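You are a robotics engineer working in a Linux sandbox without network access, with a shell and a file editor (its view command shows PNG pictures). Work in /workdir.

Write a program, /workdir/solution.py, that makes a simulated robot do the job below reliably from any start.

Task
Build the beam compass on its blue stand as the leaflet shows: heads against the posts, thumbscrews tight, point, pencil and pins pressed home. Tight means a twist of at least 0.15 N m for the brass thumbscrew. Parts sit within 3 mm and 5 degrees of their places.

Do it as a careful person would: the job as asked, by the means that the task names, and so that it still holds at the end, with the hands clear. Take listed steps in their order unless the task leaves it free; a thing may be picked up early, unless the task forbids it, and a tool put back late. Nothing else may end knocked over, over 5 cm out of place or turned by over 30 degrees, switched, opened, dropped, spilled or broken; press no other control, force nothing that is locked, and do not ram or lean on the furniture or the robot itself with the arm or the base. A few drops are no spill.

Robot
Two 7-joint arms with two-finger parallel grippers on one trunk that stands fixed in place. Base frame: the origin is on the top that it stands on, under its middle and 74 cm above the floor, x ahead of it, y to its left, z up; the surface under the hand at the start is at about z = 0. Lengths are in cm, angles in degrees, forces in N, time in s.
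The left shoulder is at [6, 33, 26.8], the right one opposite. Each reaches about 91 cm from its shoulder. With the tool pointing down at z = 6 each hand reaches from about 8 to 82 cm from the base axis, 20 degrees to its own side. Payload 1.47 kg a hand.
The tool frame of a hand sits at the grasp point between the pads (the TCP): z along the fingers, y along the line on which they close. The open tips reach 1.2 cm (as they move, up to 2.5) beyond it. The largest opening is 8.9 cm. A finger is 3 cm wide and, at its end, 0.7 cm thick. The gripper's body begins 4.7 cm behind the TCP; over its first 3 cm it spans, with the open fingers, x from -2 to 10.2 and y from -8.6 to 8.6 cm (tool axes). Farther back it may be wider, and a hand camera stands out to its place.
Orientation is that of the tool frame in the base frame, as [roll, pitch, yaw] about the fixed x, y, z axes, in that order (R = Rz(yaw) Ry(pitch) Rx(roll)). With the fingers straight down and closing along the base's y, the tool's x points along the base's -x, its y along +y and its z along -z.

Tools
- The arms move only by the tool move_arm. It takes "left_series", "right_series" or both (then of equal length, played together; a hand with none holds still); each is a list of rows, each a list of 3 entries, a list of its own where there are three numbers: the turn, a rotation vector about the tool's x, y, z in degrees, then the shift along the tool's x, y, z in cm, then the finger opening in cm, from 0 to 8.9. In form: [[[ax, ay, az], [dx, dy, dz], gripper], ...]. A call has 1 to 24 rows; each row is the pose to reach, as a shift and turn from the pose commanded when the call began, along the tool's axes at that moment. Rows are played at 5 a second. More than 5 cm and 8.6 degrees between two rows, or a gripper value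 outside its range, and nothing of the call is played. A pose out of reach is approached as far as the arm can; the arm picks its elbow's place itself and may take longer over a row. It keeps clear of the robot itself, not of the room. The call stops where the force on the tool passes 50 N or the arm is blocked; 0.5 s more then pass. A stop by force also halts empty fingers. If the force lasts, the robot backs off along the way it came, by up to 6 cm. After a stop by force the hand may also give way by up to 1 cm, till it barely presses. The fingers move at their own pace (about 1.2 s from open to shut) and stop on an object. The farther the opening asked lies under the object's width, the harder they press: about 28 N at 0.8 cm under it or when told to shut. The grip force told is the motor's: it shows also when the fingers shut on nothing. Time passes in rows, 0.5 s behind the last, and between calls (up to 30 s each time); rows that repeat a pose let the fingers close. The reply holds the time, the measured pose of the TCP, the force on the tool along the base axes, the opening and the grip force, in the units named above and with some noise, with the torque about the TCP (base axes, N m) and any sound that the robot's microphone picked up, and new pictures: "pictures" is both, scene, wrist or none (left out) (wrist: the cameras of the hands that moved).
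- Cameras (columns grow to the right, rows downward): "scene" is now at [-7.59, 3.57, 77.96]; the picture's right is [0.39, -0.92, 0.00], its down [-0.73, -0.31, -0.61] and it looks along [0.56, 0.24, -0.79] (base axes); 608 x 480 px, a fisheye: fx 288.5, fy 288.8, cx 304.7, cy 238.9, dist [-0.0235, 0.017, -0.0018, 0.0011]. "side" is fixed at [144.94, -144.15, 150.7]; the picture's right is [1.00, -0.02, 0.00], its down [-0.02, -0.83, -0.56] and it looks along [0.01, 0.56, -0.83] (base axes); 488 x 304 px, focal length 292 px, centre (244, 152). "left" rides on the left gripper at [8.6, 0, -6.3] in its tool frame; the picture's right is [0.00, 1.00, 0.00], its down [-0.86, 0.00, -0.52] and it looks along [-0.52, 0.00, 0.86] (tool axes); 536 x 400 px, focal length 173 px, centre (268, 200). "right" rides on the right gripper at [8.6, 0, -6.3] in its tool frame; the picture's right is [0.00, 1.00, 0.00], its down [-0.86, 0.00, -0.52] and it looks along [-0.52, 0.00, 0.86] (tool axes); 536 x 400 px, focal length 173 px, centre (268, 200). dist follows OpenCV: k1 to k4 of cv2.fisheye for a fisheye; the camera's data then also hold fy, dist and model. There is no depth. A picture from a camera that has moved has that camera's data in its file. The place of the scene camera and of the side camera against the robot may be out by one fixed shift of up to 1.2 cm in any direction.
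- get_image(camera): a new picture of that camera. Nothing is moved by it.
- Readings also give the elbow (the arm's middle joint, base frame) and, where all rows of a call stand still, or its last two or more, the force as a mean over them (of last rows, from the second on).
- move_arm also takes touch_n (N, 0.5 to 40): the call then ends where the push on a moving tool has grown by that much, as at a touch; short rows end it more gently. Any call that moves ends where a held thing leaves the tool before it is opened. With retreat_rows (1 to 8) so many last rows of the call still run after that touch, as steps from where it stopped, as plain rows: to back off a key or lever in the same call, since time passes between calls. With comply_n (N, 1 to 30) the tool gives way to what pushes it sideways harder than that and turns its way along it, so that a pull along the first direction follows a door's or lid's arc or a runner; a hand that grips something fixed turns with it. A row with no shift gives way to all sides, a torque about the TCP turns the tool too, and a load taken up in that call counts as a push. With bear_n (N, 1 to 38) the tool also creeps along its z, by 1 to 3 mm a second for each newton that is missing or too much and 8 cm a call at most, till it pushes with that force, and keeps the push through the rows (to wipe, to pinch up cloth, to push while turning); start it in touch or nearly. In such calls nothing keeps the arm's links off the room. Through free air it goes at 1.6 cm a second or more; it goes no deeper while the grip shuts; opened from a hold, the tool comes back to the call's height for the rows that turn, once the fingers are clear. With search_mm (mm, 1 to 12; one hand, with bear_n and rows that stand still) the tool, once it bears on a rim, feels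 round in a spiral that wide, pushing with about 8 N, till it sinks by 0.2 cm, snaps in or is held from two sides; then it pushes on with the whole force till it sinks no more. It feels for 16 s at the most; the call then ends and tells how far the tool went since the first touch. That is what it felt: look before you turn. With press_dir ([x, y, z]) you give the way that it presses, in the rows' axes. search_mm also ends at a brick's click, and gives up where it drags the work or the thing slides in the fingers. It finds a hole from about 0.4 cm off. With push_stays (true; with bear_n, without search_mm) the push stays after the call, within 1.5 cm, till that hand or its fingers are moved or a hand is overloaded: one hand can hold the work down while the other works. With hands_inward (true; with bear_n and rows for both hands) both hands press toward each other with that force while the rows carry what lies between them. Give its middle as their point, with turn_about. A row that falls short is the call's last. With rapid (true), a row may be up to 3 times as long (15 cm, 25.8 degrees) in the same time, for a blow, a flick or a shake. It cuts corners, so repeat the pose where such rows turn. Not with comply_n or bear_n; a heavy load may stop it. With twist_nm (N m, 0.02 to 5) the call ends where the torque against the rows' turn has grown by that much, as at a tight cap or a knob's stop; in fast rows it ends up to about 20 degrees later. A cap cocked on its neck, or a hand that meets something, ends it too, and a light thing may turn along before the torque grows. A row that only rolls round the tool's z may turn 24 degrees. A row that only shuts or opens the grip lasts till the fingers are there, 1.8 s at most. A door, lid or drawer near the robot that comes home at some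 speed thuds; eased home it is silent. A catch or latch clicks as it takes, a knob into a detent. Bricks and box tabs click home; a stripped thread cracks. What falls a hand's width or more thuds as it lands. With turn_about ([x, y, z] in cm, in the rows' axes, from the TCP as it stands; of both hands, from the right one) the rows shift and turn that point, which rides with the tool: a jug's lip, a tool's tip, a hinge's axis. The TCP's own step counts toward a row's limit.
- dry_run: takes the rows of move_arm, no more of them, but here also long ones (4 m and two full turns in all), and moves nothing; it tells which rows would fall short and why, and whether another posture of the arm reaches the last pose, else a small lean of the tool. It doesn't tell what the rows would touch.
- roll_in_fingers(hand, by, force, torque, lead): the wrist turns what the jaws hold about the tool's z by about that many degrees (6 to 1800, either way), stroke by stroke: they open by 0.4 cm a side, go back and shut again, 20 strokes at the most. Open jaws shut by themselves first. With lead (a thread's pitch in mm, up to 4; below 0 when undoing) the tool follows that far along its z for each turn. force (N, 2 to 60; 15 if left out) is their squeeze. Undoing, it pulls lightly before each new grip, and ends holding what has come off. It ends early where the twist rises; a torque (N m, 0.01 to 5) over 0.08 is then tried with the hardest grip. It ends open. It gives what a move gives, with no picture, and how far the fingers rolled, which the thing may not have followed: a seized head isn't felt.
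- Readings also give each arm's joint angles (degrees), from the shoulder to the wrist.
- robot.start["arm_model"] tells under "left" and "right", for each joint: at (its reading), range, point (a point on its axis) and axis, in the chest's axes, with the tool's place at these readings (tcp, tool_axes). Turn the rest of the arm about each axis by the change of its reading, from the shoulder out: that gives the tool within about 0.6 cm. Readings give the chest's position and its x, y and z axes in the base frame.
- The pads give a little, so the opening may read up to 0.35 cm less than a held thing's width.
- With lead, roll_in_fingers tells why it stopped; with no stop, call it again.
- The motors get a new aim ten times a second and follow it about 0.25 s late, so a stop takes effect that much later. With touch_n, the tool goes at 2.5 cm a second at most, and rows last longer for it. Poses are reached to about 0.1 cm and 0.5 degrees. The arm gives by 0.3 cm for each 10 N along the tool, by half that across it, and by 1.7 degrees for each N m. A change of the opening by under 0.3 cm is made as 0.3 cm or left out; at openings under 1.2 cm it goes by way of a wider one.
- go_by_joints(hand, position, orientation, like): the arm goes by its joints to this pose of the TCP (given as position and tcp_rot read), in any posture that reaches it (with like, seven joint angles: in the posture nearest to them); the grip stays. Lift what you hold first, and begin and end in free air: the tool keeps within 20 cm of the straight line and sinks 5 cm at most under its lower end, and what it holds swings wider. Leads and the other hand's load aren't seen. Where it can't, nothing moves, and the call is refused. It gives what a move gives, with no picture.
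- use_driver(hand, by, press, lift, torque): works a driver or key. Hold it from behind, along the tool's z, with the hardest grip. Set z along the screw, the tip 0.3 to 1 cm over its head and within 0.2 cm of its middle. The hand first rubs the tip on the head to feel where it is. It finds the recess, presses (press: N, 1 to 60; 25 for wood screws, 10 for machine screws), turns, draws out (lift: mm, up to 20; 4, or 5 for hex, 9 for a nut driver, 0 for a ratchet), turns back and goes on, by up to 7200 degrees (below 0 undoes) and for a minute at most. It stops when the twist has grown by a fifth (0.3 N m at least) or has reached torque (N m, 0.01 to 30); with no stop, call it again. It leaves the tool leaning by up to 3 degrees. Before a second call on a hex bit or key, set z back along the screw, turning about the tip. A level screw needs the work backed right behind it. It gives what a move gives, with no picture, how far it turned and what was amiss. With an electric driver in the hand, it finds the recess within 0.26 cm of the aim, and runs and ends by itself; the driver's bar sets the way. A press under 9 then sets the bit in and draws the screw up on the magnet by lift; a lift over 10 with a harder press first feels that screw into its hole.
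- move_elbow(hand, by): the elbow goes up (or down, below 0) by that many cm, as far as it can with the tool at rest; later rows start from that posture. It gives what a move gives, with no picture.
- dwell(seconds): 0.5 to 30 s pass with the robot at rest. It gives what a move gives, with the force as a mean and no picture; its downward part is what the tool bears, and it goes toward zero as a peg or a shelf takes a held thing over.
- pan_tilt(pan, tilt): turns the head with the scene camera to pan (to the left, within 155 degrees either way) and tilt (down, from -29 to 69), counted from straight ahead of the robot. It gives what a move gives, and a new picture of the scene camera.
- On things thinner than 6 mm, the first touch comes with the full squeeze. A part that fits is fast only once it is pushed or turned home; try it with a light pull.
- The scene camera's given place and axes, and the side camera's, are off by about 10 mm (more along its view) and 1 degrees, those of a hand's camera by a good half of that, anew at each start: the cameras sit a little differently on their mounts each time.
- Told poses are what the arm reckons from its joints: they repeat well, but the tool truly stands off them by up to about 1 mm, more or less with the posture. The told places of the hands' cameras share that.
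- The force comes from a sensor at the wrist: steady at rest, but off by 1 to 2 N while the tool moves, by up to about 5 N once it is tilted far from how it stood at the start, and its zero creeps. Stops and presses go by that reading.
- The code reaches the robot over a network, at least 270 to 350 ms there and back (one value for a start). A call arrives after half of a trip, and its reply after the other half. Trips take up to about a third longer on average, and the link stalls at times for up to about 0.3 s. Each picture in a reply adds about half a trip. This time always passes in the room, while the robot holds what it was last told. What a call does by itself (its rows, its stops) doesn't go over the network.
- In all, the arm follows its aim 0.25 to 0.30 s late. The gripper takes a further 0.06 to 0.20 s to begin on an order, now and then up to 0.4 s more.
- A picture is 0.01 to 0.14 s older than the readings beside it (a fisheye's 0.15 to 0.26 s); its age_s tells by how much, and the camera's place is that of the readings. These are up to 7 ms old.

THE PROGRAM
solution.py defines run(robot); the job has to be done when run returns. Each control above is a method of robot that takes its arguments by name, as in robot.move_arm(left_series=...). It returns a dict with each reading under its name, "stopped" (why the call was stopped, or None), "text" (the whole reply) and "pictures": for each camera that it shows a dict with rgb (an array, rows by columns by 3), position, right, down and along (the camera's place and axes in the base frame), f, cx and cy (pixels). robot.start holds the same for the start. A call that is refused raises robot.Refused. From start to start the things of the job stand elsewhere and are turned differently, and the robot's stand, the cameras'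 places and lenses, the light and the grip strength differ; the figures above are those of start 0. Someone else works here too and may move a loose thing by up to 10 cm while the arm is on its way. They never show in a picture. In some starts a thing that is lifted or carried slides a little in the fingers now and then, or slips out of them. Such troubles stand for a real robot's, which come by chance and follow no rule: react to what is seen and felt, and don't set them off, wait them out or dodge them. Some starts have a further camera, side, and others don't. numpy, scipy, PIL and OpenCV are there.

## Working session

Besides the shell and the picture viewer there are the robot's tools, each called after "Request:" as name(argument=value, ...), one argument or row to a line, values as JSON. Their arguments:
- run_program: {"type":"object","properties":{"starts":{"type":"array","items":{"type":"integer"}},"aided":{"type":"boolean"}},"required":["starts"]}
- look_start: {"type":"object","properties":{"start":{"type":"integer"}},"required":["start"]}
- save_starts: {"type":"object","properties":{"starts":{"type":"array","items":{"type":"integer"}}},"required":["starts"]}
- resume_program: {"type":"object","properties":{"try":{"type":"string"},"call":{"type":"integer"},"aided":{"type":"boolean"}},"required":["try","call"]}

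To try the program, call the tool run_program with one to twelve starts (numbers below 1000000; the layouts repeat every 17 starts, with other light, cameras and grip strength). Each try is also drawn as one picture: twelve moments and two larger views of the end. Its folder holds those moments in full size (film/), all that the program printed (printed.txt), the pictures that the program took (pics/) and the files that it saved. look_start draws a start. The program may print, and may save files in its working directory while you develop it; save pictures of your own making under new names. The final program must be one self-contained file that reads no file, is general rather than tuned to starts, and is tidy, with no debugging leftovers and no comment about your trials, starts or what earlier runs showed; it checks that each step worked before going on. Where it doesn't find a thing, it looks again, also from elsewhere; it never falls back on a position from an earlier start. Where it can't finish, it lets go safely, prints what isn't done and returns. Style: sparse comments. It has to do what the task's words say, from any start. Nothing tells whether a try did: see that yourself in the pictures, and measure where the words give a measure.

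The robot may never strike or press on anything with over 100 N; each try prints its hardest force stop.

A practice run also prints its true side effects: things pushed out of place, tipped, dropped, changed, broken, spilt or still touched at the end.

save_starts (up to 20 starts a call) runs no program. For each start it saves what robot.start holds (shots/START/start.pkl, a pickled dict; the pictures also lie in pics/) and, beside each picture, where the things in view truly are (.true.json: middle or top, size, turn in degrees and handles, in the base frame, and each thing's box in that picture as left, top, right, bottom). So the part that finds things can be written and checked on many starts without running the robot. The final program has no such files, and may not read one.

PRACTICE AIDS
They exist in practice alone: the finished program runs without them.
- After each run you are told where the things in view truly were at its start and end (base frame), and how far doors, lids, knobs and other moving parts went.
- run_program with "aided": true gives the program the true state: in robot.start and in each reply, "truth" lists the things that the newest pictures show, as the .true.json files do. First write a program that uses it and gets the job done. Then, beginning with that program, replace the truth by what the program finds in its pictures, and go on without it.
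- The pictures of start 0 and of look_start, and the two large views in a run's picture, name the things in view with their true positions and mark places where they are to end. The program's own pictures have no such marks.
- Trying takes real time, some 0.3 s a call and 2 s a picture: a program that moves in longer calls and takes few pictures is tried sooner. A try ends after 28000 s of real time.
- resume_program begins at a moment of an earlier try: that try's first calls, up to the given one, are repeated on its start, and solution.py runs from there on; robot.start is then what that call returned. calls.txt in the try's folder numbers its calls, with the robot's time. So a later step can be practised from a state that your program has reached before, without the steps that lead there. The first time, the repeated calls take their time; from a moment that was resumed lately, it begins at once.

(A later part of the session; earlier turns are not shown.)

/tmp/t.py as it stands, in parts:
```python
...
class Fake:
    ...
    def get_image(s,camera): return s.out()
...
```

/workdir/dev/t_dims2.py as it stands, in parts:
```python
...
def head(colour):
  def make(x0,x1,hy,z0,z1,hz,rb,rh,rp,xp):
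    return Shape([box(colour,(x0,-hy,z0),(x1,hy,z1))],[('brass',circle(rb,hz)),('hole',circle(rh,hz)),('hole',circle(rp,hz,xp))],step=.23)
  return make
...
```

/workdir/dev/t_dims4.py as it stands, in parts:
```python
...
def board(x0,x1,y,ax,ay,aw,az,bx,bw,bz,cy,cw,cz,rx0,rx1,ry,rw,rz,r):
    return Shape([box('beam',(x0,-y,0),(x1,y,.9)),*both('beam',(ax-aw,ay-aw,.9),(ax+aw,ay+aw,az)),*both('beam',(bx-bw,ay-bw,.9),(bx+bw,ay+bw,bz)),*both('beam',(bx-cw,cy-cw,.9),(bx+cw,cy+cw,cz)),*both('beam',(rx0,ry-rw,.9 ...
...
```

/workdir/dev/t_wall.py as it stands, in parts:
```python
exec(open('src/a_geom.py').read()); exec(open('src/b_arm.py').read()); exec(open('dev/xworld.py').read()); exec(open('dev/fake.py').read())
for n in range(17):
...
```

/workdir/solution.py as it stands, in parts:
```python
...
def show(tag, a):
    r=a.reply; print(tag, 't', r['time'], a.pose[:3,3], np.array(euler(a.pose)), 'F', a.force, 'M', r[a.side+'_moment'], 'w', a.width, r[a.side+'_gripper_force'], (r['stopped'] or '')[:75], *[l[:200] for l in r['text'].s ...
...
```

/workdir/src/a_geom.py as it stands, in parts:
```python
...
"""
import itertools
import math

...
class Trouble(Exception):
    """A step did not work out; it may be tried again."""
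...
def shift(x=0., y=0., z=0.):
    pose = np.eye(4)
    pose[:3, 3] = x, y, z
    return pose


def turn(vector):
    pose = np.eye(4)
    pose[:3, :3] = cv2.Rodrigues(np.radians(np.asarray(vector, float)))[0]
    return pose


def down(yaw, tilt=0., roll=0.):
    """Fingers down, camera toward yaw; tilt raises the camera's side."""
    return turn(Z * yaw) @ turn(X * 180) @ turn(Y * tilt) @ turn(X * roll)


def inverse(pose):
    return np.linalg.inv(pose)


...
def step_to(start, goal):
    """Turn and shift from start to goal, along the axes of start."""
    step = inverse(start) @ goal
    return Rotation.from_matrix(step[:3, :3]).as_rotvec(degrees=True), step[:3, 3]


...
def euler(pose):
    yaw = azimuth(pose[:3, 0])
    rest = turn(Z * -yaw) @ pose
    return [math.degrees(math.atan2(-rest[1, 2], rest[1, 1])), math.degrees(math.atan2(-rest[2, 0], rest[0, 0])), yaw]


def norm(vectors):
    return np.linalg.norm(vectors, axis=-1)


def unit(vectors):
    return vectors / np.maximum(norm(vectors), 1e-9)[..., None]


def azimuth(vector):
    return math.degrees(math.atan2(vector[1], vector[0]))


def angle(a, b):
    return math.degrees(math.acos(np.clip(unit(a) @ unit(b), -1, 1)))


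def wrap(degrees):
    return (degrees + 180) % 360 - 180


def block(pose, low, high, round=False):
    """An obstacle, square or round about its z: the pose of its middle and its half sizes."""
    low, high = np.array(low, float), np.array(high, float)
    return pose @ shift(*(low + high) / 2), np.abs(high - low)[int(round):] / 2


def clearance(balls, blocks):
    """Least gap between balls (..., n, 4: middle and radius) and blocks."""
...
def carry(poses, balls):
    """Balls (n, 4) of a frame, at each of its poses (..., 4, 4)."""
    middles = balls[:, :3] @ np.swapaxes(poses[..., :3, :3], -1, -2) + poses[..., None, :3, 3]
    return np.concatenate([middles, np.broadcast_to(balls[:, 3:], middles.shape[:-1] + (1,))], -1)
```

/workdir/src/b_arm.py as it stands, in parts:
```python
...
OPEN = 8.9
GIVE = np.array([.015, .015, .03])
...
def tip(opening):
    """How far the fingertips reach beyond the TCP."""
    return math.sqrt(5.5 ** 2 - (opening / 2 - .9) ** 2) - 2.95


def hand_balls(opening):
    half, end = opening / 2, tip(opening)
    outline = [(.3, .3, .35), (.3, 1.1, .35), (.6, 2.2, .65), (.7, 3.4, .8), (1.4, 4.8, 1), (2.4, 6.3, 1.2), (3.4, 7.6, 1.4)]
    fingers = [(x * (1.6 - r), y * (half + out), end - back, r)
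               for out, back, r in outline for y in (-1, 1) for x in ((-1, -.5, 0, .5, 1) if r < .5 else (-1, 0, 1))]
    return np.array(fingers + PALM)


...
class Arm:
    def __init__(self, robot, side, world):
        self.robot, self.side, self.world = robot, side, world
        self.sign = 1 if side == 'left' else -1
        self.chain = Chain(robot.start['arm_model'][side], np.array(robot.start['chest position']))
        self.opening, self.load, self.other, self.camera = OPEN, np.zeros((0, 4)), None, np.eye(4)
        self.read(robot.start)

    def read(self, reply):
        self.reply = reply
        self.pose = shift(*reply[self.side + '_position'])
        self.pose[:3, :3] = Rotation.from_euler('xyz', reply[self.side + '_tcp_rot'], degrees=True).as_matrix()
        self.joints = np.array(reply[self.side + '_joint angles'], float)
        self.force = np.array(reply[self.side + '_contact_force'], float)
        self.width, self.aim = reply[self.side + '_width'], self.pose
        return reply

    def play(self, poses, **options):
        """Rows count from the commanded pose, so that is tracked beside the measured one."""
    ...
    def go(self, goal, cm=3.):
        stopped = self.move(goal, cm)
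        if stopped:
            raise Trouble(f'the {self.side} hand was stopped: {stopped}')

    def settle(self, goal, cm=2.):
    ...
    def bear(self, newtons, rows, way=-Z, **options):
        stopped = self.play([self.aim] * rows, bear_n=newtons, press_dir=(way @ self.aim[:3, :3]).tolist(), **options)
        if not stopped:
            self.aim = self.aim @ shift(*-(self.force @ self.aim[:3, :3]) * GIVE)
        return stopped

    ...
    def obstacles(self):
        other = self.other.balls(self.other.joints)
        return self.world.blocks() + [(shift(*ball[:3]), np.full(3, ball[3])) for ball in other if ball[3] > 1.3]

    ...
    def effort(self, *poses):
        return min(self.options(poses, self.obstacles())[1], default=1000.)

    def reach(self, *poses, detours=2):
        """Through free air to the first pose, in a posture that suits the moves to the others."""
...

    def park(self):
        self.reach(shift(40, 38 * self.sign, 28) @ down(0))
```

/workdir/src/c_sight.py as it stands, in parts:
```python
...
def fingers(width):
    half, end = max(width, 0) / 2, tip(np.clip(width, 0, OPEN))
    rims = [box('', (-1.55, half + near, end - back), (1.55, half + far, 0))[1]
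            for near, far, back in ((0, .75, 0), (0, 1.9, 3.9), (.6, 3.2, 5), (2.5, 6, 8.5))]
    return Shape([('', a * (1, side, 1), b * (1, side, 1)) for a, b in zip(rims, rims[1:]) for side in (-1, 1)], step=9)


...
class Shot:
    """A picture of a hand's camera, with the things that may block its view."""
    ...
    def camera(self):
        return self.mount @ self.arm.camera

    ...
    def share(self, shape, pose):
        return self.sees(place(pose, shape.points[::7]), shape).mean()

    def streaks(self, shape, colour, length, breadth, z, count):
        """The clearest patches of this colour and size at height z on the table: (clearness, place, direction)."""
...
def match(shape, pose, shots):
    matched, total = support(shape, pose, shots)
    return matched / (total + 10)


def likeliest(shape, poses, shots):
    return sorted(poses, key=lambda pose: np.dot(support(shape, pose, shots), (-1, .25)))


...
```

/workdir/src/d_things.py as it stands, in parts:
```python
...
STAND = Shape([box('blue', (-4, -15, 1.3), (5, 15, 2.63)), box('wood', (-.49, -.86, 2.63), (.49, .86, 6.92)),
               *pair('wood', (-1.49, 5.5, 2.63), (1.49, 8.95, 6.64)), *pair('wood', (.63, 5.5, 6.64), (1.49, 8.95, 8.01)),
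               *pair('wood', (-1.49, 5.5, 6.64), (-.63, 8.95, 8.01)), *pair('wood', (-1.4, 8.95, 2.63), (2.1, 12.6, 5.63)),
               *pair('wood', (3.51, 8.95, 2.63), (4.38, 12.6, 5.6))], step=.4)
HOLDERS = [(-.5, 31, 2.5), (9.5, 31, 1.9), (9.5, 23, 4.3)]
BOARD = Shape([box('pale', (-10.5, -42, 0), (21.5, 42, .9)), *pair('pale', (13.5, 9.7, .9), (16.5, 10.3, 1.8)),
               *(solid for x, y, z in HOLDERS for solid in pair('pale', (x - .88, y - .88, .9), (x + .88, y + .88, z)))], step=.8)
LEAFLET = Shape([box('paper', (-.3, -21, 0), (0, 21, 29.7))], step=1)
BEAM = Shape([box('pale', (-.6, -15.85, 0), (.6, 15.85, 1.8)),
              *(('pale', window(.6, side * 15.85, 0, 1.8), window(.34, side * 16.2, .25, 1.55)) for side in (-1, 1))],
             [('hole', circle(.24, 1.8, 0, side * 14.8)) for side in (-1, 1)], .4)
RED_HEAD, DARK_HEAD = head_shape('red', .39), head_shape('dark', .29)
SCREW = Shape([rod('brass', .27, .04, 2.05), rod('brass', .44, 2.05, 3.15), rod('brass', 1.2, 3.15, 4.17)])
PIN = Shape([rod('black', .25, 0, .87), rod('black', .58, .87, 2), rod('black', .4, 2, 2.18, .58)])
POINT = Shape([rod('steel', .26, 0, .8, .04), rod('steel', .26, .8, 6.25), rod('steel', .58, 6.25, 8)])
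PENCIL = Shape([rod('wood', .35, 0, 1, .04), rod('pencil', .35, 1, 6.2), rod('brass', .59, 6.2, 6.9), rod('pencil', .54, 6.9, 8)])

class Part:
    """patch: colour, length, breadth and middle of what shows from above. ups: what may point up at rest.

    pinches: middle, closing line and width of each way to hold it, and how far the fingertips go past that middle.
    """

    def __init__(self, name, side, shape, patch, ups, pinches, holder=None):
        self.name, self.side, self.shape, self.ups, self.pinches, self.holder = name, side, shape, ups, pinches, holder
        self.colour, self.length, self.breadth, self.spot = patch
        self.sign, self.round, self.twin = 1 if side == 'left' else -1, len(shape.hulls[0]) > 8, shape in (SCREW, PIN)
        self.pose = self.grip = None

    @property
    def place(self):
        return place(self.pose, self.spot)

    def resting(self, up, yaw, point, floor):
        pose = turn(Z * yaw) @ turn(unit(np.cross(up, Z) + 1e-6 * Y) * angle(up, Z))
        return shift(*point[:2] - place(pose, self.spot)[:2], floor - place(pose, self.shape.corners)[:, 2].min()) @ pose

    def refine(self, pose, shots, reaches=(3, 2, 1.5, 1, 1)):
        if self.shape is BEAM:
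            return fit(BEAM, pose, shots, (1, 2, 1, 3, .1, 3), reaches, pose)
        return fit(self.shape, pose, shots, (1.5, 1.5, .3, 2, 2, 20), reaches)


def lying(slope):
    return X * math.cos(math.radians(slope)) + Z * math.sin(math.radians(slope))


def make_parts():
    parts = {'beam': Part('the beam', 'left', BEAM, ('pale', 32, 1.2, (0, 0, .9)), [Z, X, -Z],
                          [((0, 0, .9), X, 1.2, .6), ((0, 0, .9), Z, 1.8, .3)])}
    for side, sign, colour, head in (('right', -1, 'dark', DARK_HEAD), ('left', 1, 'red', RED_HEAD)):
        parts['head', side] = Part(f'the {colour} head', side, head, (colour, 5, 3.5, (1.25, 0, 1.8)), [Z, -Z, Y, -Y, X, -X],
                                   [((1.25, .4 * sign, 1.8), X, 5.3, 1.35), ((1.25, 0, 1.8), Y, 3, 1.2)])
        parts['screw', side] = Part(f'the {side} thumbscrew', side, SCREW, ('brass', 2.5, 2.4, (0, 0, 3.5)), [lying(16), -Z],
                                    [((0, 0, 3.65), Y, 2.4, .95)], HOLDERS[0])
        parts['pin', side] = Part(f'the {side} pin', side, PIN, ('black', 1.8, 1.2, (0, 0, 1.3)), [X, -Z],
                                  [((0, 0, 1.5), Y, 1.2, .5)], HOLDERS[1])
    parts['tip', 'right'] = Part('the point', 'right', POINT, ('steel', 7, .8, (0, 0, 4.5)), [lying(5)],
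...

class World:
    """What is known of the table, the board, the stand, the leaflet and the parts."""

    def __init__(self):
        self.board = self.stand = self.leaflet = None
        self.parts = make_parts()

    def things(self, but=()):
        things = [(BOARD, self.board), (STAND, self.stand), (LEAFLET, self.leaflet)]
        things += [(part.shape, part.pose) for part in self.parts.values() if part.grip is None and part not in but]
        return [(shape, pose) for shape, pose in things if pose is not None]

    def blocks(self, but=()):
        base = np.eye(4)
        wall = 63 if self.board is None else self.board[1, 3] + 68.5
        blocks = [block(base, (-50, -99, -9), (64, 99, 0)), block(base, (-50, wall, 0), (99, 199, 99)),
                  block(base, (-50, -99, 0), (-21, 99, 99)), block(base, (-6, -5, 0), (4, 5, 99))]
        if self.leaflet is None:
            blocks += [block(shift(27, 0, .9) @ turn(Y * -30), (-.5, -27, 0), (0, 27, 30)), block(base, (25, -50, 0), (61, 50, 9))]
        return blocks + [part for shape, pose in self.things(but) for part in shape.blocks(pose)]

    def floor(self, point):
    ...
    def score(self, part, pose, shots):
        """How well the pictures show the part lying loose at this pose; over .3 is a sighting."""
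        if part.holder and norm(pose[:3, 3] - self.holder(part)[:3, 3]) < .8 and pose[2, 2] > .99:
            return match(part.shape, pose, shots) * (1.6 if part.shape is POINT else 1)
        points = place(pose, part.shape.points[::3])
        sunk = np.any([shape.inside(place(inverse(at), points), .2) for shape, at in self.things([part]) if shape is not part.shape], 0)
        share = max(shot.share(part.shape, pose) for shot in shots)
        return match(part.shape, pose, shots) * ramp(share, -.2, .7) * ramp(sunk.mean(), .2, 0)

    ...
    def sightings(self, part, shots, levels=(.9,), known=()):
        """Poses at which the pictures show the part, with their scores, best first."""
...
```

```bash
cd /workdir; python3 - <<'E'
s=open('src/b_arm.py').read()
s=s.replace("""        self.opening, self.load, self.other, self.camera = OPEN, np.zeros((0, 4)), None, np.eye(4)
        self.read(robot.start)
""","""        self.load, self.other, self.snapped = np.zeros((0, 4)), None, False
        self.read(robot.start)
        self.opening = OPEN
""")
s=s.replace("""        self.width, self.aim = reply[self.side + '_width'], self.pose
""","""        self.width, self.aim = reply[self.side + '_width'], self.pose
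        self.snapped |= 'snap' in str(reply.get('heard'))
""")
s=s.replace("""    def park(self):
        self.reach(shift(40, 38 * self.sign, 28) @ down(0))
""","""    def park(self):
        home = shift(40, 38 * self.sign, 28) @ down(0)
        if np.abs(self.pose - home).max() > .5:
            self.reach(home)
""")
open('src/b_arm.py','w').write(s)

s=open('src/d_things.py').read()
old=s[s.index('class Part:'):s.index('class World:')]
new='''class Part:
    """patch: colour, length, breadth and middle of what shows from above, and the score that counts as a sighting.

    ups: what may point up at rest, the handiest first.
    pinches: middle, closing line and width of each way to hold it, and how far the fingertips go past that middle.
    """

    def __init__(self, name, side, shape, patch, ups, pinches, holder=None):
        self.name, self.side, self.shape, self.ups, self.pinches, self.holder = name, side, shape, ups, pinches, holder
        self.colour, self.length, self.breadth, self.spot, self.least = patch
        self.sign, self.round, self.twin = 1 if side == 'left' else -1, len(shape.hulls[0]) > 8, shape in (SCREW, PIN)
        self.pose = self.grip = None
        self.mounted = False

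    @property
    def place(self):
        return place(self.pose, self.spot)

    def resting(self, up, yaw, point, floor):
        pose = turn(Z * yaw) @ turn(unit(np.cross(up, Z) + 1e-6 * Y) * angle(up, Z))
        return shift(*point[:2] - place(pose, self.spot)[:2], floor - place(pose, self.shape.corners)[:, 2].min()) @ pose

    def refine(self, pose, shots, reaches=(3, 2, 1.5, 1, 1)):
        if self.shape is BEAM:
            return fit(BEAM, pose, shots, (1, 2, 1, 3, .1, 3), reaches, pose)
        return fit(self.shape, pose, shots, (1.5, 1.5, .3, 2, 2, 20), reaches)

    def grips(self, mounting):
        """For each way to turn the hand to the part: the width, the tool's poses in the part's frame and their costs."""
        for middle, axis, width, depth in self.pinches[:1] if mounting else self.pinches:
            places = [(x, back) for x in (0, .45, -.45, .9, -.9) for back in (0, .15, .3, .5) if depth - back > .2]
            for lean, y in itertools.product(range(0, 360, 15), [axis] if self.round else [axis, -axis]):
                z = place(turn(axis * lean), X if axis is Z else -Z)
                hand = shift(*middle)
                hand[:3, :3] = np.column_stack([np.cross(y, z), y, z])
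                if not mounting or (hand[2, 0] > .99 and self.round) or (lean == 0 and hand[1, 0] * self.sign < .5):
                    yield (width, np.array([hand @ shift(x, 0, depth - back - tip(width)) for x, back in places]),
                           np.array([3 * abs(x) + 15 * back / depth for x, back in places]))


class Rod(Part):
    """A part that goes into a hole of its base: the hole's mouth, how deep it is set, with what push, and how deep it ends."""

    def belongs(self, base, mouth, entry, push, home):
        self.base, self.mouth, self.entry, self.push, self.home = base, shift(*mouth), entry, push, home
        return self

    @property
    def hole(self):
        return self.base.pose @ self.mouth


def lying(slope):
    return X * math.cos(math.radians(slope)) + Z * math.sin(math.radians(slope))


def make_parts():
    beam = Part('the beam', 'left', BEAM, ('pale', 32, 1.2, (0, 0, .9), .4), [Z, X, -Z],
                [((0, 0, .9), X, 1.2, .6), ((0, 0, .9), Z, 1.8, .3)])
    heads, screws, tips, pins = [], [], [], []
    for side, sign, colour, shape, name, insert, shade in (('right', -1, 'dark', DARK_HEAD, 'point', POINT, 'steel'),
                                                           ('left', 1, 'red', RED_HEAD, 'pencil', PENCIL, 'pencil')):
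        heads.append(Part(f'the {colour} head', side, shape, (colour, 5, 3.5, (1.25, 0, 1.8), .5), [Z, Y, -Y, X, -X, -Z],
                          [((1.25, .4 * sign, 1.8), X, 5.3, 1.35), ((1.25, 0, 1.8), Y, 3, 1.2)]))
        screws.append(Rod(f'the {side} thumbscrew', side, SCREW, ('brass', 2.5, 2.4, (0, 0, 3.5), .4), [lying(16), -Z],
                          [((0, 0, 3.65), Y, 2.4, .95)], HOLDERS[0]).belongs(heads[-1], (0, 0, 3.6), .6, 5, 1))
        tips.append(Rod(f'the {name}', side, insert, (shade, 7, .85, (0, 0, 4.5), .3), [lying(5)],
                        [((0, 0, 7.1), Y, 1.2, .6)], HOLDERS[2]).belongs(heads[-1], (2.8, 0, 3.6), 6.05, 2, 6.2))
        pins.append(Rod(f'the {side} pin', side, PIN, ('black', 1.8, 1.2, (0, 0, 1.3), .47), [X, -Z],
                        [((0, 0, 1.5), Y, 1.2, .5), ((0, 0, 1.2), Z, 2.2, .5)], HOLDERS[1])
                    .belongs(beam, (0, 14.8 * sign, 1.8), .5, 14, .87))
    return [beam, *heads, *screws, *tips, *pins]


'''
s=s.replace(old,new)
s=s.replace("for part in self.parts.values() if part.grip","for part in self.parts if part.grip")
s=s.replace("""        \"\"\"How well the pictures show the part lying loose at this pose; over .3 is a sighting.\"\"\"""","""        \"\"\"How well the pictures show the part lying loose at this pose.\"\"\"""")
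open('src/d_things.py','w').write(s)
E
cat > src/e_hand.py <<'E'
# ---------------------------------------------------------------- looking and handling

SPARE = 1.6


def view(point, distance, yaw, tilt=0.):
    """The hand's pose from which its camera has the point ahead of the fingers."""
    return shift(*point) @ down(yaw, tilt) @ shift(.375 * distance - 8.6, 0, 6.3 - .927 * distance)


class Hand(Arm):
    """An arm that looks for parts and handles them."""

    def __init__(self, robot, side, world):
        super().__init__(robot, side, world)
        self.camera, self.board = np.eye(4), np.array([.15, -.27, 5.])
        self.part = self.origin = self.span = None

    @property
    def carried(self):
        return self.pose @ inverse(self.part.grip)

    def shot(self):
        aim = self.aim
        picture = self.read(self.robot.get_image(camera=self.side))['pictures'][self.side]
        self.aim = aim
        return Shot(self, picture, self.world.things() + ([(self.part.shape, self.carried)] if self.part else []))

    def look(self, views):
        """Pictures from those of the views that are free and differ from each other."""
        taken = []
        for at in views:
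            eye = place(at, (8.6, 0, -6.3))
            if (all(norm(eye - other) > 5 for other in taken)
                    and clearance(carry(at, hand_balls(self.opening)), self.obstacles()) > 1.5 and self.effort(at) < 60):
                self.reach(at)
                taken.append(eye)
                yield self.shot()

    def glance(self, at):
        """Two pictures from either side of a pose."""
        shots = []
        for side in (-3, 3):
            self.go(at @ shift(y=side))
            shots.append(self.shot())
        return shots

    def close_ups(self, part, pose):
        point = place(pose, part.shape.centre)
        if part.shape is BEAM:
            across = wrap(2 * azimuth(pose[:3, 0])) / 2
            views = [view(place(pose, (0, y, .9)), distance, across, tilt)
                     for distance in (19, 25) for tilt in (10, 25, -10) for y in (5, -5)]
        else:
            views = [view(point + Z * (point[2] > 4), distance, yaw * self.sign)
                     for distance in (16, 21, 26) for yaw in (-20, 70, -110, 25, -65, 115, 160)]
        shots = []
        for shot in self.look(views):
            shots.append(shot)
            if sum(shot.share(part.shape, pose) > .5 for shot in shots) == 2 or len(shots) == 4:
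                break
        return shots

    def leads(self, part):
        """Poses at which the part may be: where it was last, then what wider and wider looks show."""
        if part.pose is not None:
            yield part.pose
        places = [(3, 22, 30, 0), (3, 34, 26, 90), (-5, 16, 22, 90), (12, 14, 22, 0), (-6, 34, 22, 0), (14, 36, 22, 90),
                  (3, 48, 24, 0), (8, 0, 24, 0), (-6, 0, 24, -90), (3, -20, 30, 0)]
        for x, y, distance, yaw in places:
            point = place(self.world.board, (x, y * self.sign, 0))
            shots = list(itertools.islice(self.look(view(point, distance, (yaw + spin) * self.sign, 10) for spin in (0, 45, -45)), 1))
            if shots:
                yield from [pose for score, pose in self.world.sightings(part, shots, LEVELS)[:2] if score > .8 * part.least]

    def find(self, part):
        for pose in self.leads(part):
            for _ in range(3):
                shots = self.close_ups(part, pose)
                score, seen = (shots and self.world.sightings(part, shots, known=[pose]) or [(0, None)])[0]
                if score < part.least:
                    break
                pose, step = seen, norm(place(seen, part.spot) - place(pose, part.spot))
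                if step < 3:
                    part.pose = pose
                    return
        raise Trouble('it is not to be seen')

    def legs(self, poses, offsets, blocks, width):
        """For tool poses (n, m, 4, 4): the way in from the offsets and out again, and how cramped it is."""
        ways = np.stack([shift(*offset) @ poses for offset in offsets] + [poses @ shift(z=-back) for back in (0, 2.5, 5)], 2)
        tilts = np.degrees(np.arccos(-poses[:, 0, 2, 2].clip(-1, 1)))
        costs = np.full(poses.shape[:2], 1000.)
        fair = (tilts < 96) & (np.abs(poses[:, 0, 2, 1]) < .35)
        balls = carry(ways[fair], np.vstack([hand_balls(width), hand_balls(width + SPARE)]))
        costs[fair] = (1000 * (clearance(balls, blocks).min(-1) < .05) + tilts[fair, None] / 8
                       + 25 * np.maximum(0, .6 - clearance(balls + (0, 0, .5, 0), blocks).min(-1)))
        return ways, costs

    def easiest(self, ways, costs):
        costs = costs + np.array([norm(step_to(self.pose, way[0])[0]) for way in ways]) / 30
        best = (1000, None)
        for index in np.argsort(costs):
            if costs[index] + 8 < best[0]:
                best = min(best, (costs[index] + self.effort(*ways[index]), index), key=lambda option: option[0])
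        return best

    def plan(self, part, goals, offsets, prices=None):
        """The part's pose, width, grip and goal that go together best. Goals with prices are for laying it down."""
        mounting = prices is None
        blocks = self.world.blocks([part])
        helper = [block(self.world.stand, (-8, -3 * self.sign, 9), (8, -20 * self.sign, 40))] * (mounting and part.shape is not BEAM)
        starts = np.array([part.pose @ turn(Z * spin) for spin in range(0, 360, 30 if part.round else 360)])
        options = []
        for width, grips, costs in part.grips(mounting):
            picks, first = self.legs(starts[:, None] @ grips, [7 * Z], blocks, width)
            if first.min() < 1000:
                puts, second = self.legs(np.array(goals)[:, None] @ grips, offsets, blocks + helper, width)
                second += 0 if mounting else np.array(prices)[:, None]
                total = costs + first.min(0) + second.min(0)
                k = total.argmin()
                options.append((total[k], costs[k], width, grips[k], (picks[:, k], first[:, k]), (puts[:, k], second[:, k])))
        best = (1000, None)
        for bound, cost, width, grip, pick, put in sorted(options, key=lambda option: option[0]):
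            if bound + 25 < best[0]:
                (first, start), (second, goal) = self.easiest(*pick), self.easiest(*put)
                if cost + first + second < best[0]:
                    best = cost + first + second, (starts[start], width, grip, goals[goal])
        return best[1]

    def free_spot(self, part):
        spots = place(self.world.board, [(x, y * self.sign, .9) for x in range(-4, 18, 2) for y in range(14, 38, 2)])
        room = clearance(np.column_stack([spots + (0, 0, 1.5), np.zeros(len(spots))])[:, None],
                         self.world.blocks([part], floors=False))
        return spots[np.argmax(np.minimum(room, 7) - norm(spots - place(self.world.board, (8, 24 * self.sign, 0))) / 20)]

    def fetch(self, part, goals, offsets):
        """Picks the part up in a grip that suits one of the goals, and tells which. A part that lies badly is laid better first."""
        for _ in range(4):
            self.find(part)
            plan = self.plan(part, goals, offsets)
            if plan:
                self.pick(part, *plan[:3])
                return plan[3]
            spot = self.free_spot(part)
            rests = [(part.resting(up, yaw, spot, .9), angle(up, part.ups[0])) for up in part.ups for yaw in range(0, 360, 30)]
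            plan = self.plan(part, [rest for rest, _ in rests], [6 * Z], [price for _, price in rests])
            if not plan:
                break
            self.pick(part, *plan[:3])
            self.lay(plan[3])
        raise Trouble('no grip suits it')

    def pick(self, part, pose, width, grip):
        part.pose, at = pose, pose @ grip
        self.reach(at @ shift(z=-6), at, shift(z=7) @ at)
        self.grip(width + SPARE)
        shots = []
        for _ in range(2):
            shots.append(self.shot())
            seen = part.confirm(shots)
            if match(part.shape, seen, shots[-1:]) < .55 * part.least or norm(place(seen, part.spot) - part.place) > .6:
                raise Trouble('it no longer lies where it was seen')
            part.pose, at = seen, seen @ grip
            if len(shots) == 1 and (self.move(at @ shift(z=-1), cm=.5, hold=0, touch_n=5) or self.move(at, cm=.2, touch_n=5)):
                raise Trouble('the fingers met something on the way to it')
        self.settle(at)
        self.grip(0)
        if abs(self.width - width) > .35:
            self.grip(width + SPARE)
            raise Trouble('the fingers did not close on it')
        across = step_to(at, self.pose)[1] * (1, 0, 1)
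        self.part, self.span, self.origin, part.grip, part.mounted = part, width, part.pose, grip @ shift(*across), False
        self.load = carry(inverse(part.grip), part.shape.balls())
        self.go(shift(z=7) @ at)

    def check_grip(self, shot):
        """Measures how the part sits in the fingers."""
        part, held = self.part, self.carried
        ray = place(inverse(self.pose), place(held, part.shape.centre)) - (8.6, 0, -6.3)
        axes = self.pose @ turn(Y * math.degrees(math.atan2(ray[0], ray[2])))
        seen = fit(part.shape, held, [shot], (.05 if part.shape is BEAM else .3, .3, .04, 1, 1, 1), axes=axes)
        moved = norm(place(seen, part.shape.corners) - place(held, part.shape.corners)).max()
        if self.width < self.span - .35 or match(part.shape, seen, [shot]) < .6 * part.least or moved > .4:
            raise Trouble('it has slid in the fingers')
        part.grip = inverse(seen) @ self.pose

    def release(self):
        part = self.part
        part.pose = self.carried
        self.part, part.grip, self.load = None, None, np.zeros((0, 4))
        self.grip(self.span + SPARE)
        self.go(self.aim @ shift(z=-5), 2.)

    def lay(self, goal):
        at = goal @ self.part.grip
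        self.reach(shift(z=6) @ at, at, at @ shift(z=-5))
        self.move(shift(z=-.5) @ at, cm=.2, hold=0, touch_n=3)
        self.release()

    def recover(self):
        """Comes clear of the work with empty fingers."""
        part = self.part
        if part and self.width < self.span - .5:
            part.pose = part.resting(part.ups[0], 0, place(self.carried, part.spot), .9)
            self.part, part.grip, self.load = None, None, np.zeros((0, 4))
        if self.pose[2, 3] < 18:
            self.move(shift(z=5) @ self.aim if self.part else self.aim @ shift(z=-5), 1.)
        if self.part:
            stood = part.holder and self.origin[2, 2] > .9
            self.lay(shift(*self.free_spot(part) - self.origin[:3, 3]) @ self.origin if stood else self.origin)


E
cat > src/f_job.py <<'E'
# ---------------------------------------------------------------- the job

BEAM_SEAT, POST = 6.7, 10.45
TAPS = sorted((.15 * (i + j / 2) * X + .13 * j * Y for i in range(-2, 3) for j in range(-2, 3) if abs(i + j) < 3), key=norm)


class Job:
    def __init__(self, robot):
        self.robot, self.world = robot, World()
        left, right = (Hand(robot, side, self.world) for side in ('left', 'right'))
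        left.other, right.other = right, left
        self.hands = {'left': left, 'right': right}
        self.beam = self.world.parts[0]

    def survey(self, hand):
        """Wide pictures of this hand's side; finds the stand in them, and at first the board and the leaflet."""
        world, sign = self.world, hand.sign
        shots = []
        for y, distance, yaw in ((20, 33, 0), (32, 30, 90), (5, 33, 0), (15, 28, 45), (-10, 33, 0)):
            shots += hand.look([view((42, y * sign, 1), distance, yaw * sign, 15)])
            stands = [fit(STAND, shift(*point[:2]) @ turn(Z * (yaw + spin)) @ shift(-.5), shots, (2, 2, .5, .3, .3, 3), (12, 10, 8, 6, 4, 3, 2))
                      for shot in shots for _, point, yaw in shot.streaks(STAND, 'blue', 30, 9, 2.63, 1) for spin in (90, -90)]
            if len(shots) > 1 and stands and match(STAND, stand := likeliest(STAND, stands, shots)[0], shots) > .3:
                world.move_stand(stand)
                return shots
        raise Trouble('the stand is not to be seen')

    def scan(self, hand, shots):
        for part in self.world.parts:
            if part.side == hand.side and not part.mounted:
                score, pose = (self.world.sightings(part, shots) or [(0, None)])[0]
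                if score > part.least:
                    part.pose = pose

    def get_bearings(self, hand, _):
        """Learns from the stand how the camera sits on the hand, and finds the things on this side."""
        world, sign = self.world, hand.sign
        hand.park()
        wide = self.survey(hand)
        if world.board is None:
            world.board = shift(*world.stand[:2, 3]) @ turn(Z * azimuth(world.stand[:3, 0]))
            guesses = [world.board @ shift(-12.6, y, .9) @ turn(Y * -30) for y in range(-12, 13, 3)]
            world.leaflet = likeliest(LEAFLET, [fit(LEAFLET, guess, wide, (1, 3, .1, .1, 1, 2), (12, 8, 5, 3, 2)) for guess in guesses], wide)[0]
        views = ((4, 24, 0, 10), (6, 22, 90, -5), (3, 22, -90, 0), (9, 20, -120, 55), (5, 22, -45, -15))
        shots = wide + list(hand.look(view(place(world.stand, (.5, y * sign, 3)), distance, yaw * sign, tilt)
                                      for y, distance, yaw, tilt in views))
        stand = shift(*world.stand[:2, 3]) @ turn(Z * azimuth(world.stand[:3, 0]))
        for reaches in ((12, 10, 8, 6, 4), (3, 2, 1.5, 1, 1, 1)):
            stand = fit(STAND, stand, shots, (2, 2, .1, .05, .05, 2), reaches, camera=(1,) * 6)
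        if len(shots) < 5 or match(STAND, stand, shots) < .33:
            hand.camera = np.eye(4)
            raise Trouble('the pictures of the stand do not agree')
        world.stand = stand
        world.board = fit(BOARD, stand, wide, (.5, .5, .01, .01, .01, .3))
        self.scan(hand, wide)

    def locate(self, shots, *parts):
        """Measures the stand and parts on it afresh."""
        stand = fit(STAND, self.world.stand, shots, (.5, .5, .3, .3, .3, 1.5), (6, 4, 3, 2, 1.5, 1, 1))
        if match(STAND, stand, shots) < .2:
            raise Trouble('the stand is not where it was')
        self.world.move_stand(stand)
        for part in parts:
            doubt = (.1, .3, .15, .7, .3, .3) if part is self.beam else (.15, .3, .15, 1, 1, 1)
            part.pose = fit(part.shape, part.pose, shots, doubt, axes=stand)

    def on_stand(self, pose):
        return inverse(self.world.stand) @ pose

    @contextlib.contextmanager
    def holding(self, hand):
        """The hand presses the beam into its post."""
        at = self.world.stand @ shift(0, 6.7 * hand.sign, BEAM_SEAT + 1.8 + tip(0)) @ down(90 * hand.sign)
        hand.reach(shift(z=6) @ at, at)
        hand.grip(0)
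        try:
            hand.go(shift(z=1.5) @ at)
            if not hand.move(shift(z=-.6) @ at, cm=.15, hold=0, touch_n=3):
                raise Trouble('the beam is not felt under the holding hand')
            hand.bear(15, 10, push_stays=True, comply_n=1)
            yield
        finally:
            hand.move(shift(z=7) @ hand.aim, 2.)
            hand.park()

    def seat_beam(self, hand, beam):
        seats = [shift(z=BEAM_SEAT) @ turn(Z * spin) for spin in (0, 180)]
        seat = self.on_stand(hand.fetch(beam, [self.world.stand @ seat for seat in seats], [5 * Z]))

        def at(offset):
            return self.world.stand @ shift(*offset) @ seat @ beam.grip

        hand.reach(at(5 * Z), at(0 * Z))
        shots = hand.glance(at(5 * Z))
        self.locate(shots)
        hand.check_grip(shots[-1])
        offset, misses = np.zeros(3), [0, 0]
        while True:
            hand.settle(at(offset + 2 * Z))
            hand.move(at(offset - .6 * Z), cm=.15, hold=0, touch_n=5, comply_n=1.5)
            hand.bear(6, 8, comply_n=1)
            high = self.on_stand(hand.carried)[2, 3] - BEAM_SEAT
            if high < .2:
                break
            axis = int(high < .8)
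            misses[axis] += 1
            if misses[axis] > 4:
                raise Trouble('it does not go down into the posts')
            offset[axis] = (-1) ** misses[axis] * .2 * math.ceil(misses[axis] / 2)
        hand.release()
        beam.pose, beam.mounted = self.world.stand @ seats[0], True
        shots = hand.glance(hand.aim @ shift(z=-2))
        self.locate(shots, beam)
        if norm(self.on_stand(beam.pose)[:3, 3] - BEAM_SEAT * Z) > .3 or match(BEAM, beam.pose, shots) < .25:
            beam.mounted = False
            raise Trouble('it does not sit in the posts')

    def gap(self, head):
        return self.on_stand(head.pose)[1, 3] * head.sign - POST

    def slide_head(self, hand, head):
        outward = self.world.stand[:3, 1] * head.sign

        def seat():
            return self.beam.pose @ shift(0, POST * head.sign - self.on_stand(self.beam.pose)[1, 3], -.8)

        def at(out):
            return shift(*out * outward) @ seat() @ head.grip

        if not head.mounted:
            hand.fetch(head, [seat()], [8.2 * outward + 5 * Z, 8.2 * outward])
            hand.reach(shift(z=5) @ at(8.2), at(8.2), at(0))
            with self.holding(hand.other):
                shots = hand.glance(shift(z=4) @ at(8.2))
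                hand.check_grip(shots[-1])
                hand.go(at(8.2))
                shots.append(hand.shot())
                self.locate(shots, self.beam)
                hand.check_grip(shots[-1])
                hand.settle(at(8.2))
                rest, give = hand.force, np.zeros(3)
                for out in (6.7, 6, 5, 3.5, 2, .6, -.5, -.5, -.5):
                    stopped = hand.move(shift(*give) @ at(out), cm=.2, hold=2, touch_n=7)
                    left = (hand.pose - at(0))[:3, 3] @ outward
                    if left < .25 and (stopped or out < 0):
                        break
                    push = hand.force - rest
                    give += (push - outward * (push @ outward)) * GIVE
                if left > 3:
                    hand.move(shift(*give) @ at(8.5), cm=.4)
                    raise Trouble('it does not slide on to the beam')
                hand.release()
                head.mounted = True
        self.close_gap(hand, head)

    def close_gap(self, hand, head):
        """Looks whether the head touches its post, and pushes it there with the fingertips if not."""
        above = self.world.stand @ shift(0, (POST + 3.1) * head.sign, 8.7 + tip(0)) @ down(90 * head.sign)
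        for _ in range(3):
            hand.reach(shift(z=7) @ above, above)
            shots = hand.glance(shift(z=7) @ above)
            self.locate(shots, head)
            if match(head.shape, head.pose, shots) < .3:
                head.mounted = False
                raise Trouble(f'{head.name} is not on the beam')
            if self.gap(head) < .13:
                return
            above = self.world.stand @ shift(0, (POST + 3.1) * head.sign, 8.7 + tip(0)) @ down(90 * head.sign)
            start = above @ shift(self.gap(head) + .7)
            hand.grip(0)
            hand.go(shift(z=7) @ start)
            with self.holding(hand.other):
                if not hand.move(start, cm=.4, touch_n=4):
                    hand.move(above @ shift(-.5), cm=.1, hold=0, touch_n=3)
                    hand.go(hand.aim @ shift(.7))
                hand.go(shift(z=7) @ hand.aim)
        raise Trouble(f'{head.name} does not reach its post')

    def insert(self, hand, rod):
        goals = [rod.hole @ shift(z=-rod.entry) @ turn(Z * spin) for spin in range(0, 360, 30)]
        spin = inverse(rod.hole) @ hand.fetch(rod, goals, [(rod.entry + 5) * Z]) @ shift(z=rod.entry)

        def at(offset):
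            return rod.hole @ shift(*offset) @ spin @ rod.grip

        def depth():
            return -(inverse(rod.hole) @ hand.carried)[2, 3]

        hand.reach(at(5 * Z), at(-rod.entry * Z), at(-rod.entry * Z) @ shift(z=-5))
        with self.holding(hand.other):
            shots = hand.glance(at(4.5 * Z) @ shift(z=-3 * (1 + hand.pose[2, 2])))
            hand.check_grip(shots[-1])
            hand.go(at(4.5 * Z))
            hand.go(at(1.2 * Z))
            shots.append(hand.shot())
            self.locate(shots, rod.base)
            hand.check_grip(shots[-1])
            hand.snapped = False
            for offset in TAPS:
                hand.settle(at(offset + .4 * Z))
                if hand.move(at(offset - .8 * Z), cm=.1, hold=0, touch_n=2.5):
                    hand.bear(rod.push, 8)
                if depth() > .27:
                    break
                hand.go(shift(z=.5) @ hand.aim)
            else:
                raise Trouble('it does not find its hole')
            if rod.entry > 1:
                hand.move(at(offset - rod.entry * Z), cm=.3, touch_n=6)
            hand.release()
            rod.mounted = True

    def inspect(self, hand, rod, yaw):
        """Looks how deep the rod stands in its hole; tells that and the hand's pose with the fingertips on its top."""
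        length = rod.shape.corners[:, 2].max()

        def top():
            return shift(*place(rod.pose, length * Z) + tip(0) * Z) @ down(azimuth(self.world.stand[:3, 0]) + yaw)

        hand.reach(shift(z=5) @ top(), top(), *(top() @ turn(Z * spin) for spin in (90, -90) if rod.shape is SCREW))
        shots = hand.glance(shift(z=5) @ top())
        self.locate(shots, rod.base)
        depths = -(inverse(rod.hole) @ rod.pose)[2, 3], rod.entry, rod.home
        rod.pose = likeliest(rod.shape, [fit(rod.shape, rod.hole @ shift(z=-depth), shots, (.1, .1, .3, 2, 2, .1))
                                         for depth in depths], shots)[0]
        if match(rod.shape, rod.pose, shots) < .5 * rod.least:
            rod.mounted = False
            raise Trouble('it does not stand in its hole')
        return -(inverse(rod.hole) @ rod.pose)[2, 3], top()

    def tighten(self, hand, screw):
        if not screw.mounted:
            self.insert(hand, screw)
        _, top = self.inspect(hand, screw, 0)
        if self.gap(screw.base) > .15:
            self.close_gap(hand, screw.base)
            screw.pose = screw.hole @ shift(z=-screw.entry)
            _, top = self.inspect(hand, screw, 0)
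        hand.grip(4)
        hand.go(shift(z=1) @ top)
        hand.settle(shift(z=-1.45) @ top)
        for _ in range(3):
            reply = hand.read(self.robot.roll_in_fingers(hand=hand.side, by=1800, force=15, torque=.25, lead=1.))
            hand.opening = hand.width
            if reply['stopped']:
                break
        hand.grip(4)
        hand.go(shift(z=5) @ hand.aim, 2.)
        depth, _ = self.inspect(hand, screw, 0)
        if 'torque' not in str(reply['stopped']) or depth < screw.home - .22:
            raise Trouble('it has not come tight')

    def press(self, hand, rod):
        if not rod.mounted:
            self.insert(hand, rod)
        _, top = self.inspect(hand, rod, 90 * hand.sign)
        hand.grip(0)
        hand.go(shift(z=3) @ top)
        with self.holding(hand.other):
            hand.settle(shift(z=.8) @ top)
            if not hand.move(shift(z=-rod.home - .5) @ top, cm=.12, hold=0, touch_n=3):
                raise Trouble('it is not felt under the fingers')
            for newtons in (10, 18, 26, 32, 38):
                if not hand.snapped or newtons == 10:
                    hand.bear(newtons, 12, comply_n=1)
            for _ in range(4):
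                if not hand.snapped and hand.force[2] < 45:
                    hand.play([shift(z=-.1) @ hand.aim] * 3)
            hand.go(shift(z=4) @ hand.aim, 1.)
        depth, _ = self.inspect(hand, rod, 90 * hand.sign)
        if not hand.snapped and depth < rod.home - .15:
            raise Trouble('it is not home')

    def attempt(self, step, hand, part):
        for again in range(7):
            try:
                if again:
                    hand.other.recover()
                    hand.recover()
                hand.other.park()
                if again and part:
                    self.scan(hand, self.survey(hand))
                step(hand, part)
                return True
            except (Trouble, self.robot.Refused) as trouble:
                print(f'{part.name if part else "getting bearings"}: {trouble}')
        return False

    def withdraw(self):
        for hand in self.hands.values():
            for move in (hand.recover, hand.park):
                with contextlib.suppress(Trouble, self.robot.Refused):
                    move()


def run(robot):
    job = Job(robot)
    parts = job.world.parts
    steps = [job.seat_beam] + [job.slide_head] * 2 + [job.tighten] * 2 + [job.press] * 4
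    done = 0
    if all(job.attempt(job.get_bearings, hand, None) for hand in job.hands.values()):
        while done < len(parts) and job.attempt(steps[done], job.hands[parts[done].side], parts[done]):
            done += 1
    job.withdraw()
    print('Not mounted: ' + ', '.join(part.name for part in parts[done:]) if parts[done:] else 'The compass is built.')
E
python3 - <<'E'
s=open('/workdir/src/a_geom.py').read()
s=s.replace("import itertools\n","import contextlib\nimport itertools\n")
open('/workdir/src/a_geom.py','w').write(s)
s=open('/workdir/src/d_things.py').read()
s=s.replace('''    def grips(self, mounting):''','''    def confirm(self, shots):
        if self.shape is BEAM:
            return fit(BEAM, self.pose, shots, (.5, .05, .1, .5, .1, 1), axes=self.pose)
        return fit(self.shape, self.pose, shots, (.5, .5, .1, 1, 1, 5))

    def grips(self, mounting):''')
s=s.replace('''    def blocks(self, but=()):
        base = np.eye(4)
        wall = 63 if self.board is None else self.board[1, 3] + 68.5
        blocks = [block(base, (-50, -99, -9), (64, 99, 0)), block(base, (-50, wall, 0), (99, 199, 99)),
                  block(base, (-50, -99, 0), (-21, 99, 99)), block(base, (-6, -5, 0), (4, 5, 99))]
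        if self.leaflet is None:
            blocks += [block(shift(27, 0, .9) @ turn(Y * -30), (-.5, -27, 0), (0, 27, 30)), block(base, (25, -50, 0), (61, 50, 9))]
        return blocks + [part for shape, pose in self.things(but) for part in shape.blocks(pose)]
''','''    def blocks(self, but=(), floors=True):
        base = np.eye(4)
        wall = 63 if self.board is None else self.board[1, 3] + 68.5
        blocks = [block(base, (-50, -99, -9), (64, 99, 0)), block(base, (-50, wall, 0), (99, 199, 99)),
                  block(base, (-50, -99, 0), (-21, 99, 99)), block(base, (-6, -5, 0), (4, 5, 99))]
        if self.leaflet is None:
            blocks += [block(shift(27, 0, .9) @ turn(Y * -30), (-.5, -27, 0), (0, 27, 30)), block(base, (25, -50, 0), (61, 50, 9))]
        blocks += [part for shape, pose in self.things(but) for part in shape.blocks(pose)]
        return [(pose, half) for pose, half in blocks if floors or pose[2, 3] > .8]

    def move_stand(self, pose):
        for part in self.parts:
            if part.mounted:
                part.pose = pose @ inverse(self.stand) @ part.pose
        self.stand = pose
''')
s=s.replace('''HOLDERS = [''','''LEVELS = (.9, 2.65, 5.63)
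HOLDERS = [''')
open('/workdir/src/d_things.py','w').write(s)
E
cat > dev/hook.py <<'E'


# ======== dev instrumentation
import pickle as _pickle, time as _time, sys as _sys, traceback as _tb
np.set_printoptions(suppress=True, precision=2, linewidth=220)
_LOG=[]; _T0=_time.time(); _W={}
def _v6(T):
    w,d=step_to(np.eye(4),T); return np.r_[d,w]
def _state(w):
    return dict(stand=w.stand,board=w.board,leaflet=w.leaflet,parts=[(p.pose,p.grip,p.mounted) for p in w.parts])
def _who():
    return '>'.join(f.name for f in _tb.extract_stack()[:-2] if f.name not in ('run','attempt','<module>','inner','<genexpr>') and not f.name.startswith('_') and 'solution' in f.filename)
_shot=Hand.shot
def _shot2(self):
    s=_shot(self); s.n=len(_LOG); r=self.reply; s.truth=r.get('truth')
    pic=dict(r['pictures'][self.side]); pic['rgb']=cv2.imencode('.png',pic['rgb'])[1].tobytes()
    e=dict(tag=_who(),side=self.side,pose=self.pose.copy(),width=self.width,pic=pic,truth=r.get('truth'),camera=self.camera.copy(),world=_state(self.world),time=r['time'],joints=self.joints)
    _LOG.append(1)
    with open('shots.pkl','ab') as f: _pickle.dump(e,f)
    print('   shot',s.n,self.side[0],'t=%.0f'%r['time'],e['tag']); _W['last']=s
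    return s
Hand.shot=_shot2
_NAMES={id(BEAM):'beam',id(RED_HEAD):'red',id(DARK_HEAD):'dark',id(SCREW):'thumbscrew',id(PIN):'stop pin',id(POINT):'steel',id(PENCIL):'pencil',id(STAND):'compass stand'}
def _err(shape,pose,shots):
    c=place(pose,shape.centre if shape is not STAND else (.5,0,4.6)); ts=[t for s in shots for t in (s.truth or []) if _NAMES.get(id(shape),'?') in t['name']]
    if not ts: return ''
    t=min(ts[::-1],key=lambda t:norm(c-t['centre'])); return 'err %s tilt %s'%(c-t['centre'],t['tilt'])
def _say(tag,shape,pose,shots):
    print('     ',tag,_NAMES.get(id(shape)),_v6(pose),'m=%.2f'%match(shape,pose,shots),[s.n for s in shots],_err(shape,pose,shots))
_fit=fit
def fit(shape,pose,shots,doubt,*a,**k):
    r=_fit(shape,pose,shots,doubt,*a,**k); who=_sys._getframe(1).f_code.co_name
    if who in ('confirm','check_grip','locate','get_bearings','inspect') and shape not in (LEAFLET,):
        _say(who+' d=%s'%(place(r,shape.centre)-place(pose,shape.centre)),shape,r,shots)
        if k.get('camera'): print('      camera',_v6(shots[0].arm.camera))
    return r
_sight=World.sightings
def _sight2(self,part,shots,*a,**k):
    f=_sight(self,part,shots,*a,**k)
    if f: _say('sight '+' '.join('%.2f'%v for v,_ in f[:4]),part.shape,f[0][1],shots)
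    else: print('      sight nothing',part.name)
    return f
World.sightings=_sight2
_plan=Hand.plan
def _plan2(self,part,*a):
    t=_time.time(); r=_plan(self,part,*a)
    print('   plan',part.name,'%.1fs'%(_time.time()-t),None if r is None else ('pick',_v6(r[0]@r[2])[:3],np.array(euler(r[0]@r[2])),'put z',(r[3]@r[2])[:3,2],'x',(r[3]@r[2])[:3,0],'grip',r[2][:3,3])); return r
Hand.plan=_plan2
_play=Arm.play
def _play2(self,poses,**o):
    st=_play(self,poses,**o)
    if o or st:
        print('     ',self.side[0],_sys._getframe(2).f_code.co_name,{k:v for k,v in o.items() if k!='press_dir'},'off',self.pose[:3,3]-poses[-1][:3,3],'at',self.pose[:3,3],'F',self.force,'w',self.width,(st or '')[:0 if st and 'as much as' in st else 110],'TOUCH' if st and 'as much as' in st else '',self.reply.get('heard') or '')
    return st
Arm.play=_play2
_read=Arm.read
def _read2(self,reply):
    r=_read(self,reply)
    if 'fingers rolled' in reply: print('      roll',reply['fingers rolled'],reply['strokes'],reply['stopped'],self.pose[:3,3],np.array(euler(self.pose)))
    if reply.get('heard'): print('      HEARD',reply['heard'])
    return r
Arm.read=_read2
_attempt=Job.attempt
def _attempt2(self,step,hand,part):
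    print('== step',step.__name__,part.name if part else hand.side,'t=%.0f'%hand.reply['time'],'cpu %.0f real %.0f'%(_time.process_time(),_time.time()-_T0))
    return _attempt(self,step,hand,part)
Job.attempt=_attempt2
E
cat > dev/build.py <<'E'
import sys,glob
s=''.join(open(f).read() for f in sorted(glob.glob('/workdir/src/*.py')))
for extra in sys.argv[1:]: s+=open(f'/workdir/dev/{extra}.py').read()
open('/workdir/solution.py','w').write(s.rstrip()+'\n'); compile(s,'solution.py','exec'); print(len(s.splitlines()),'lines')
E
python3 dev/build.py hook; grep -n "^# ---" solution.py; tail -c 200 src/b_arm.py | cat -A | tail -5
```

```text
1380 lines
20:# ---------------------------------------------------------------- poses
108:# ---------------------------------------------------------------- arms
342:# ---------------------------------------------------------------- shapes
428:# ---------------------------------------------------------------- pictures
602:# ---------------------------------------------------------------- the things
796:# ---------------------------------------------------------------- looking and handling
1009:# ---------------------------------------------------------------- the job
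        home = shift(40, 38 * self.sign, 28) @ down(0)$
        if np.abs(self.pose - home).max() > .5:$
            self.reach(home)$
$
$
```

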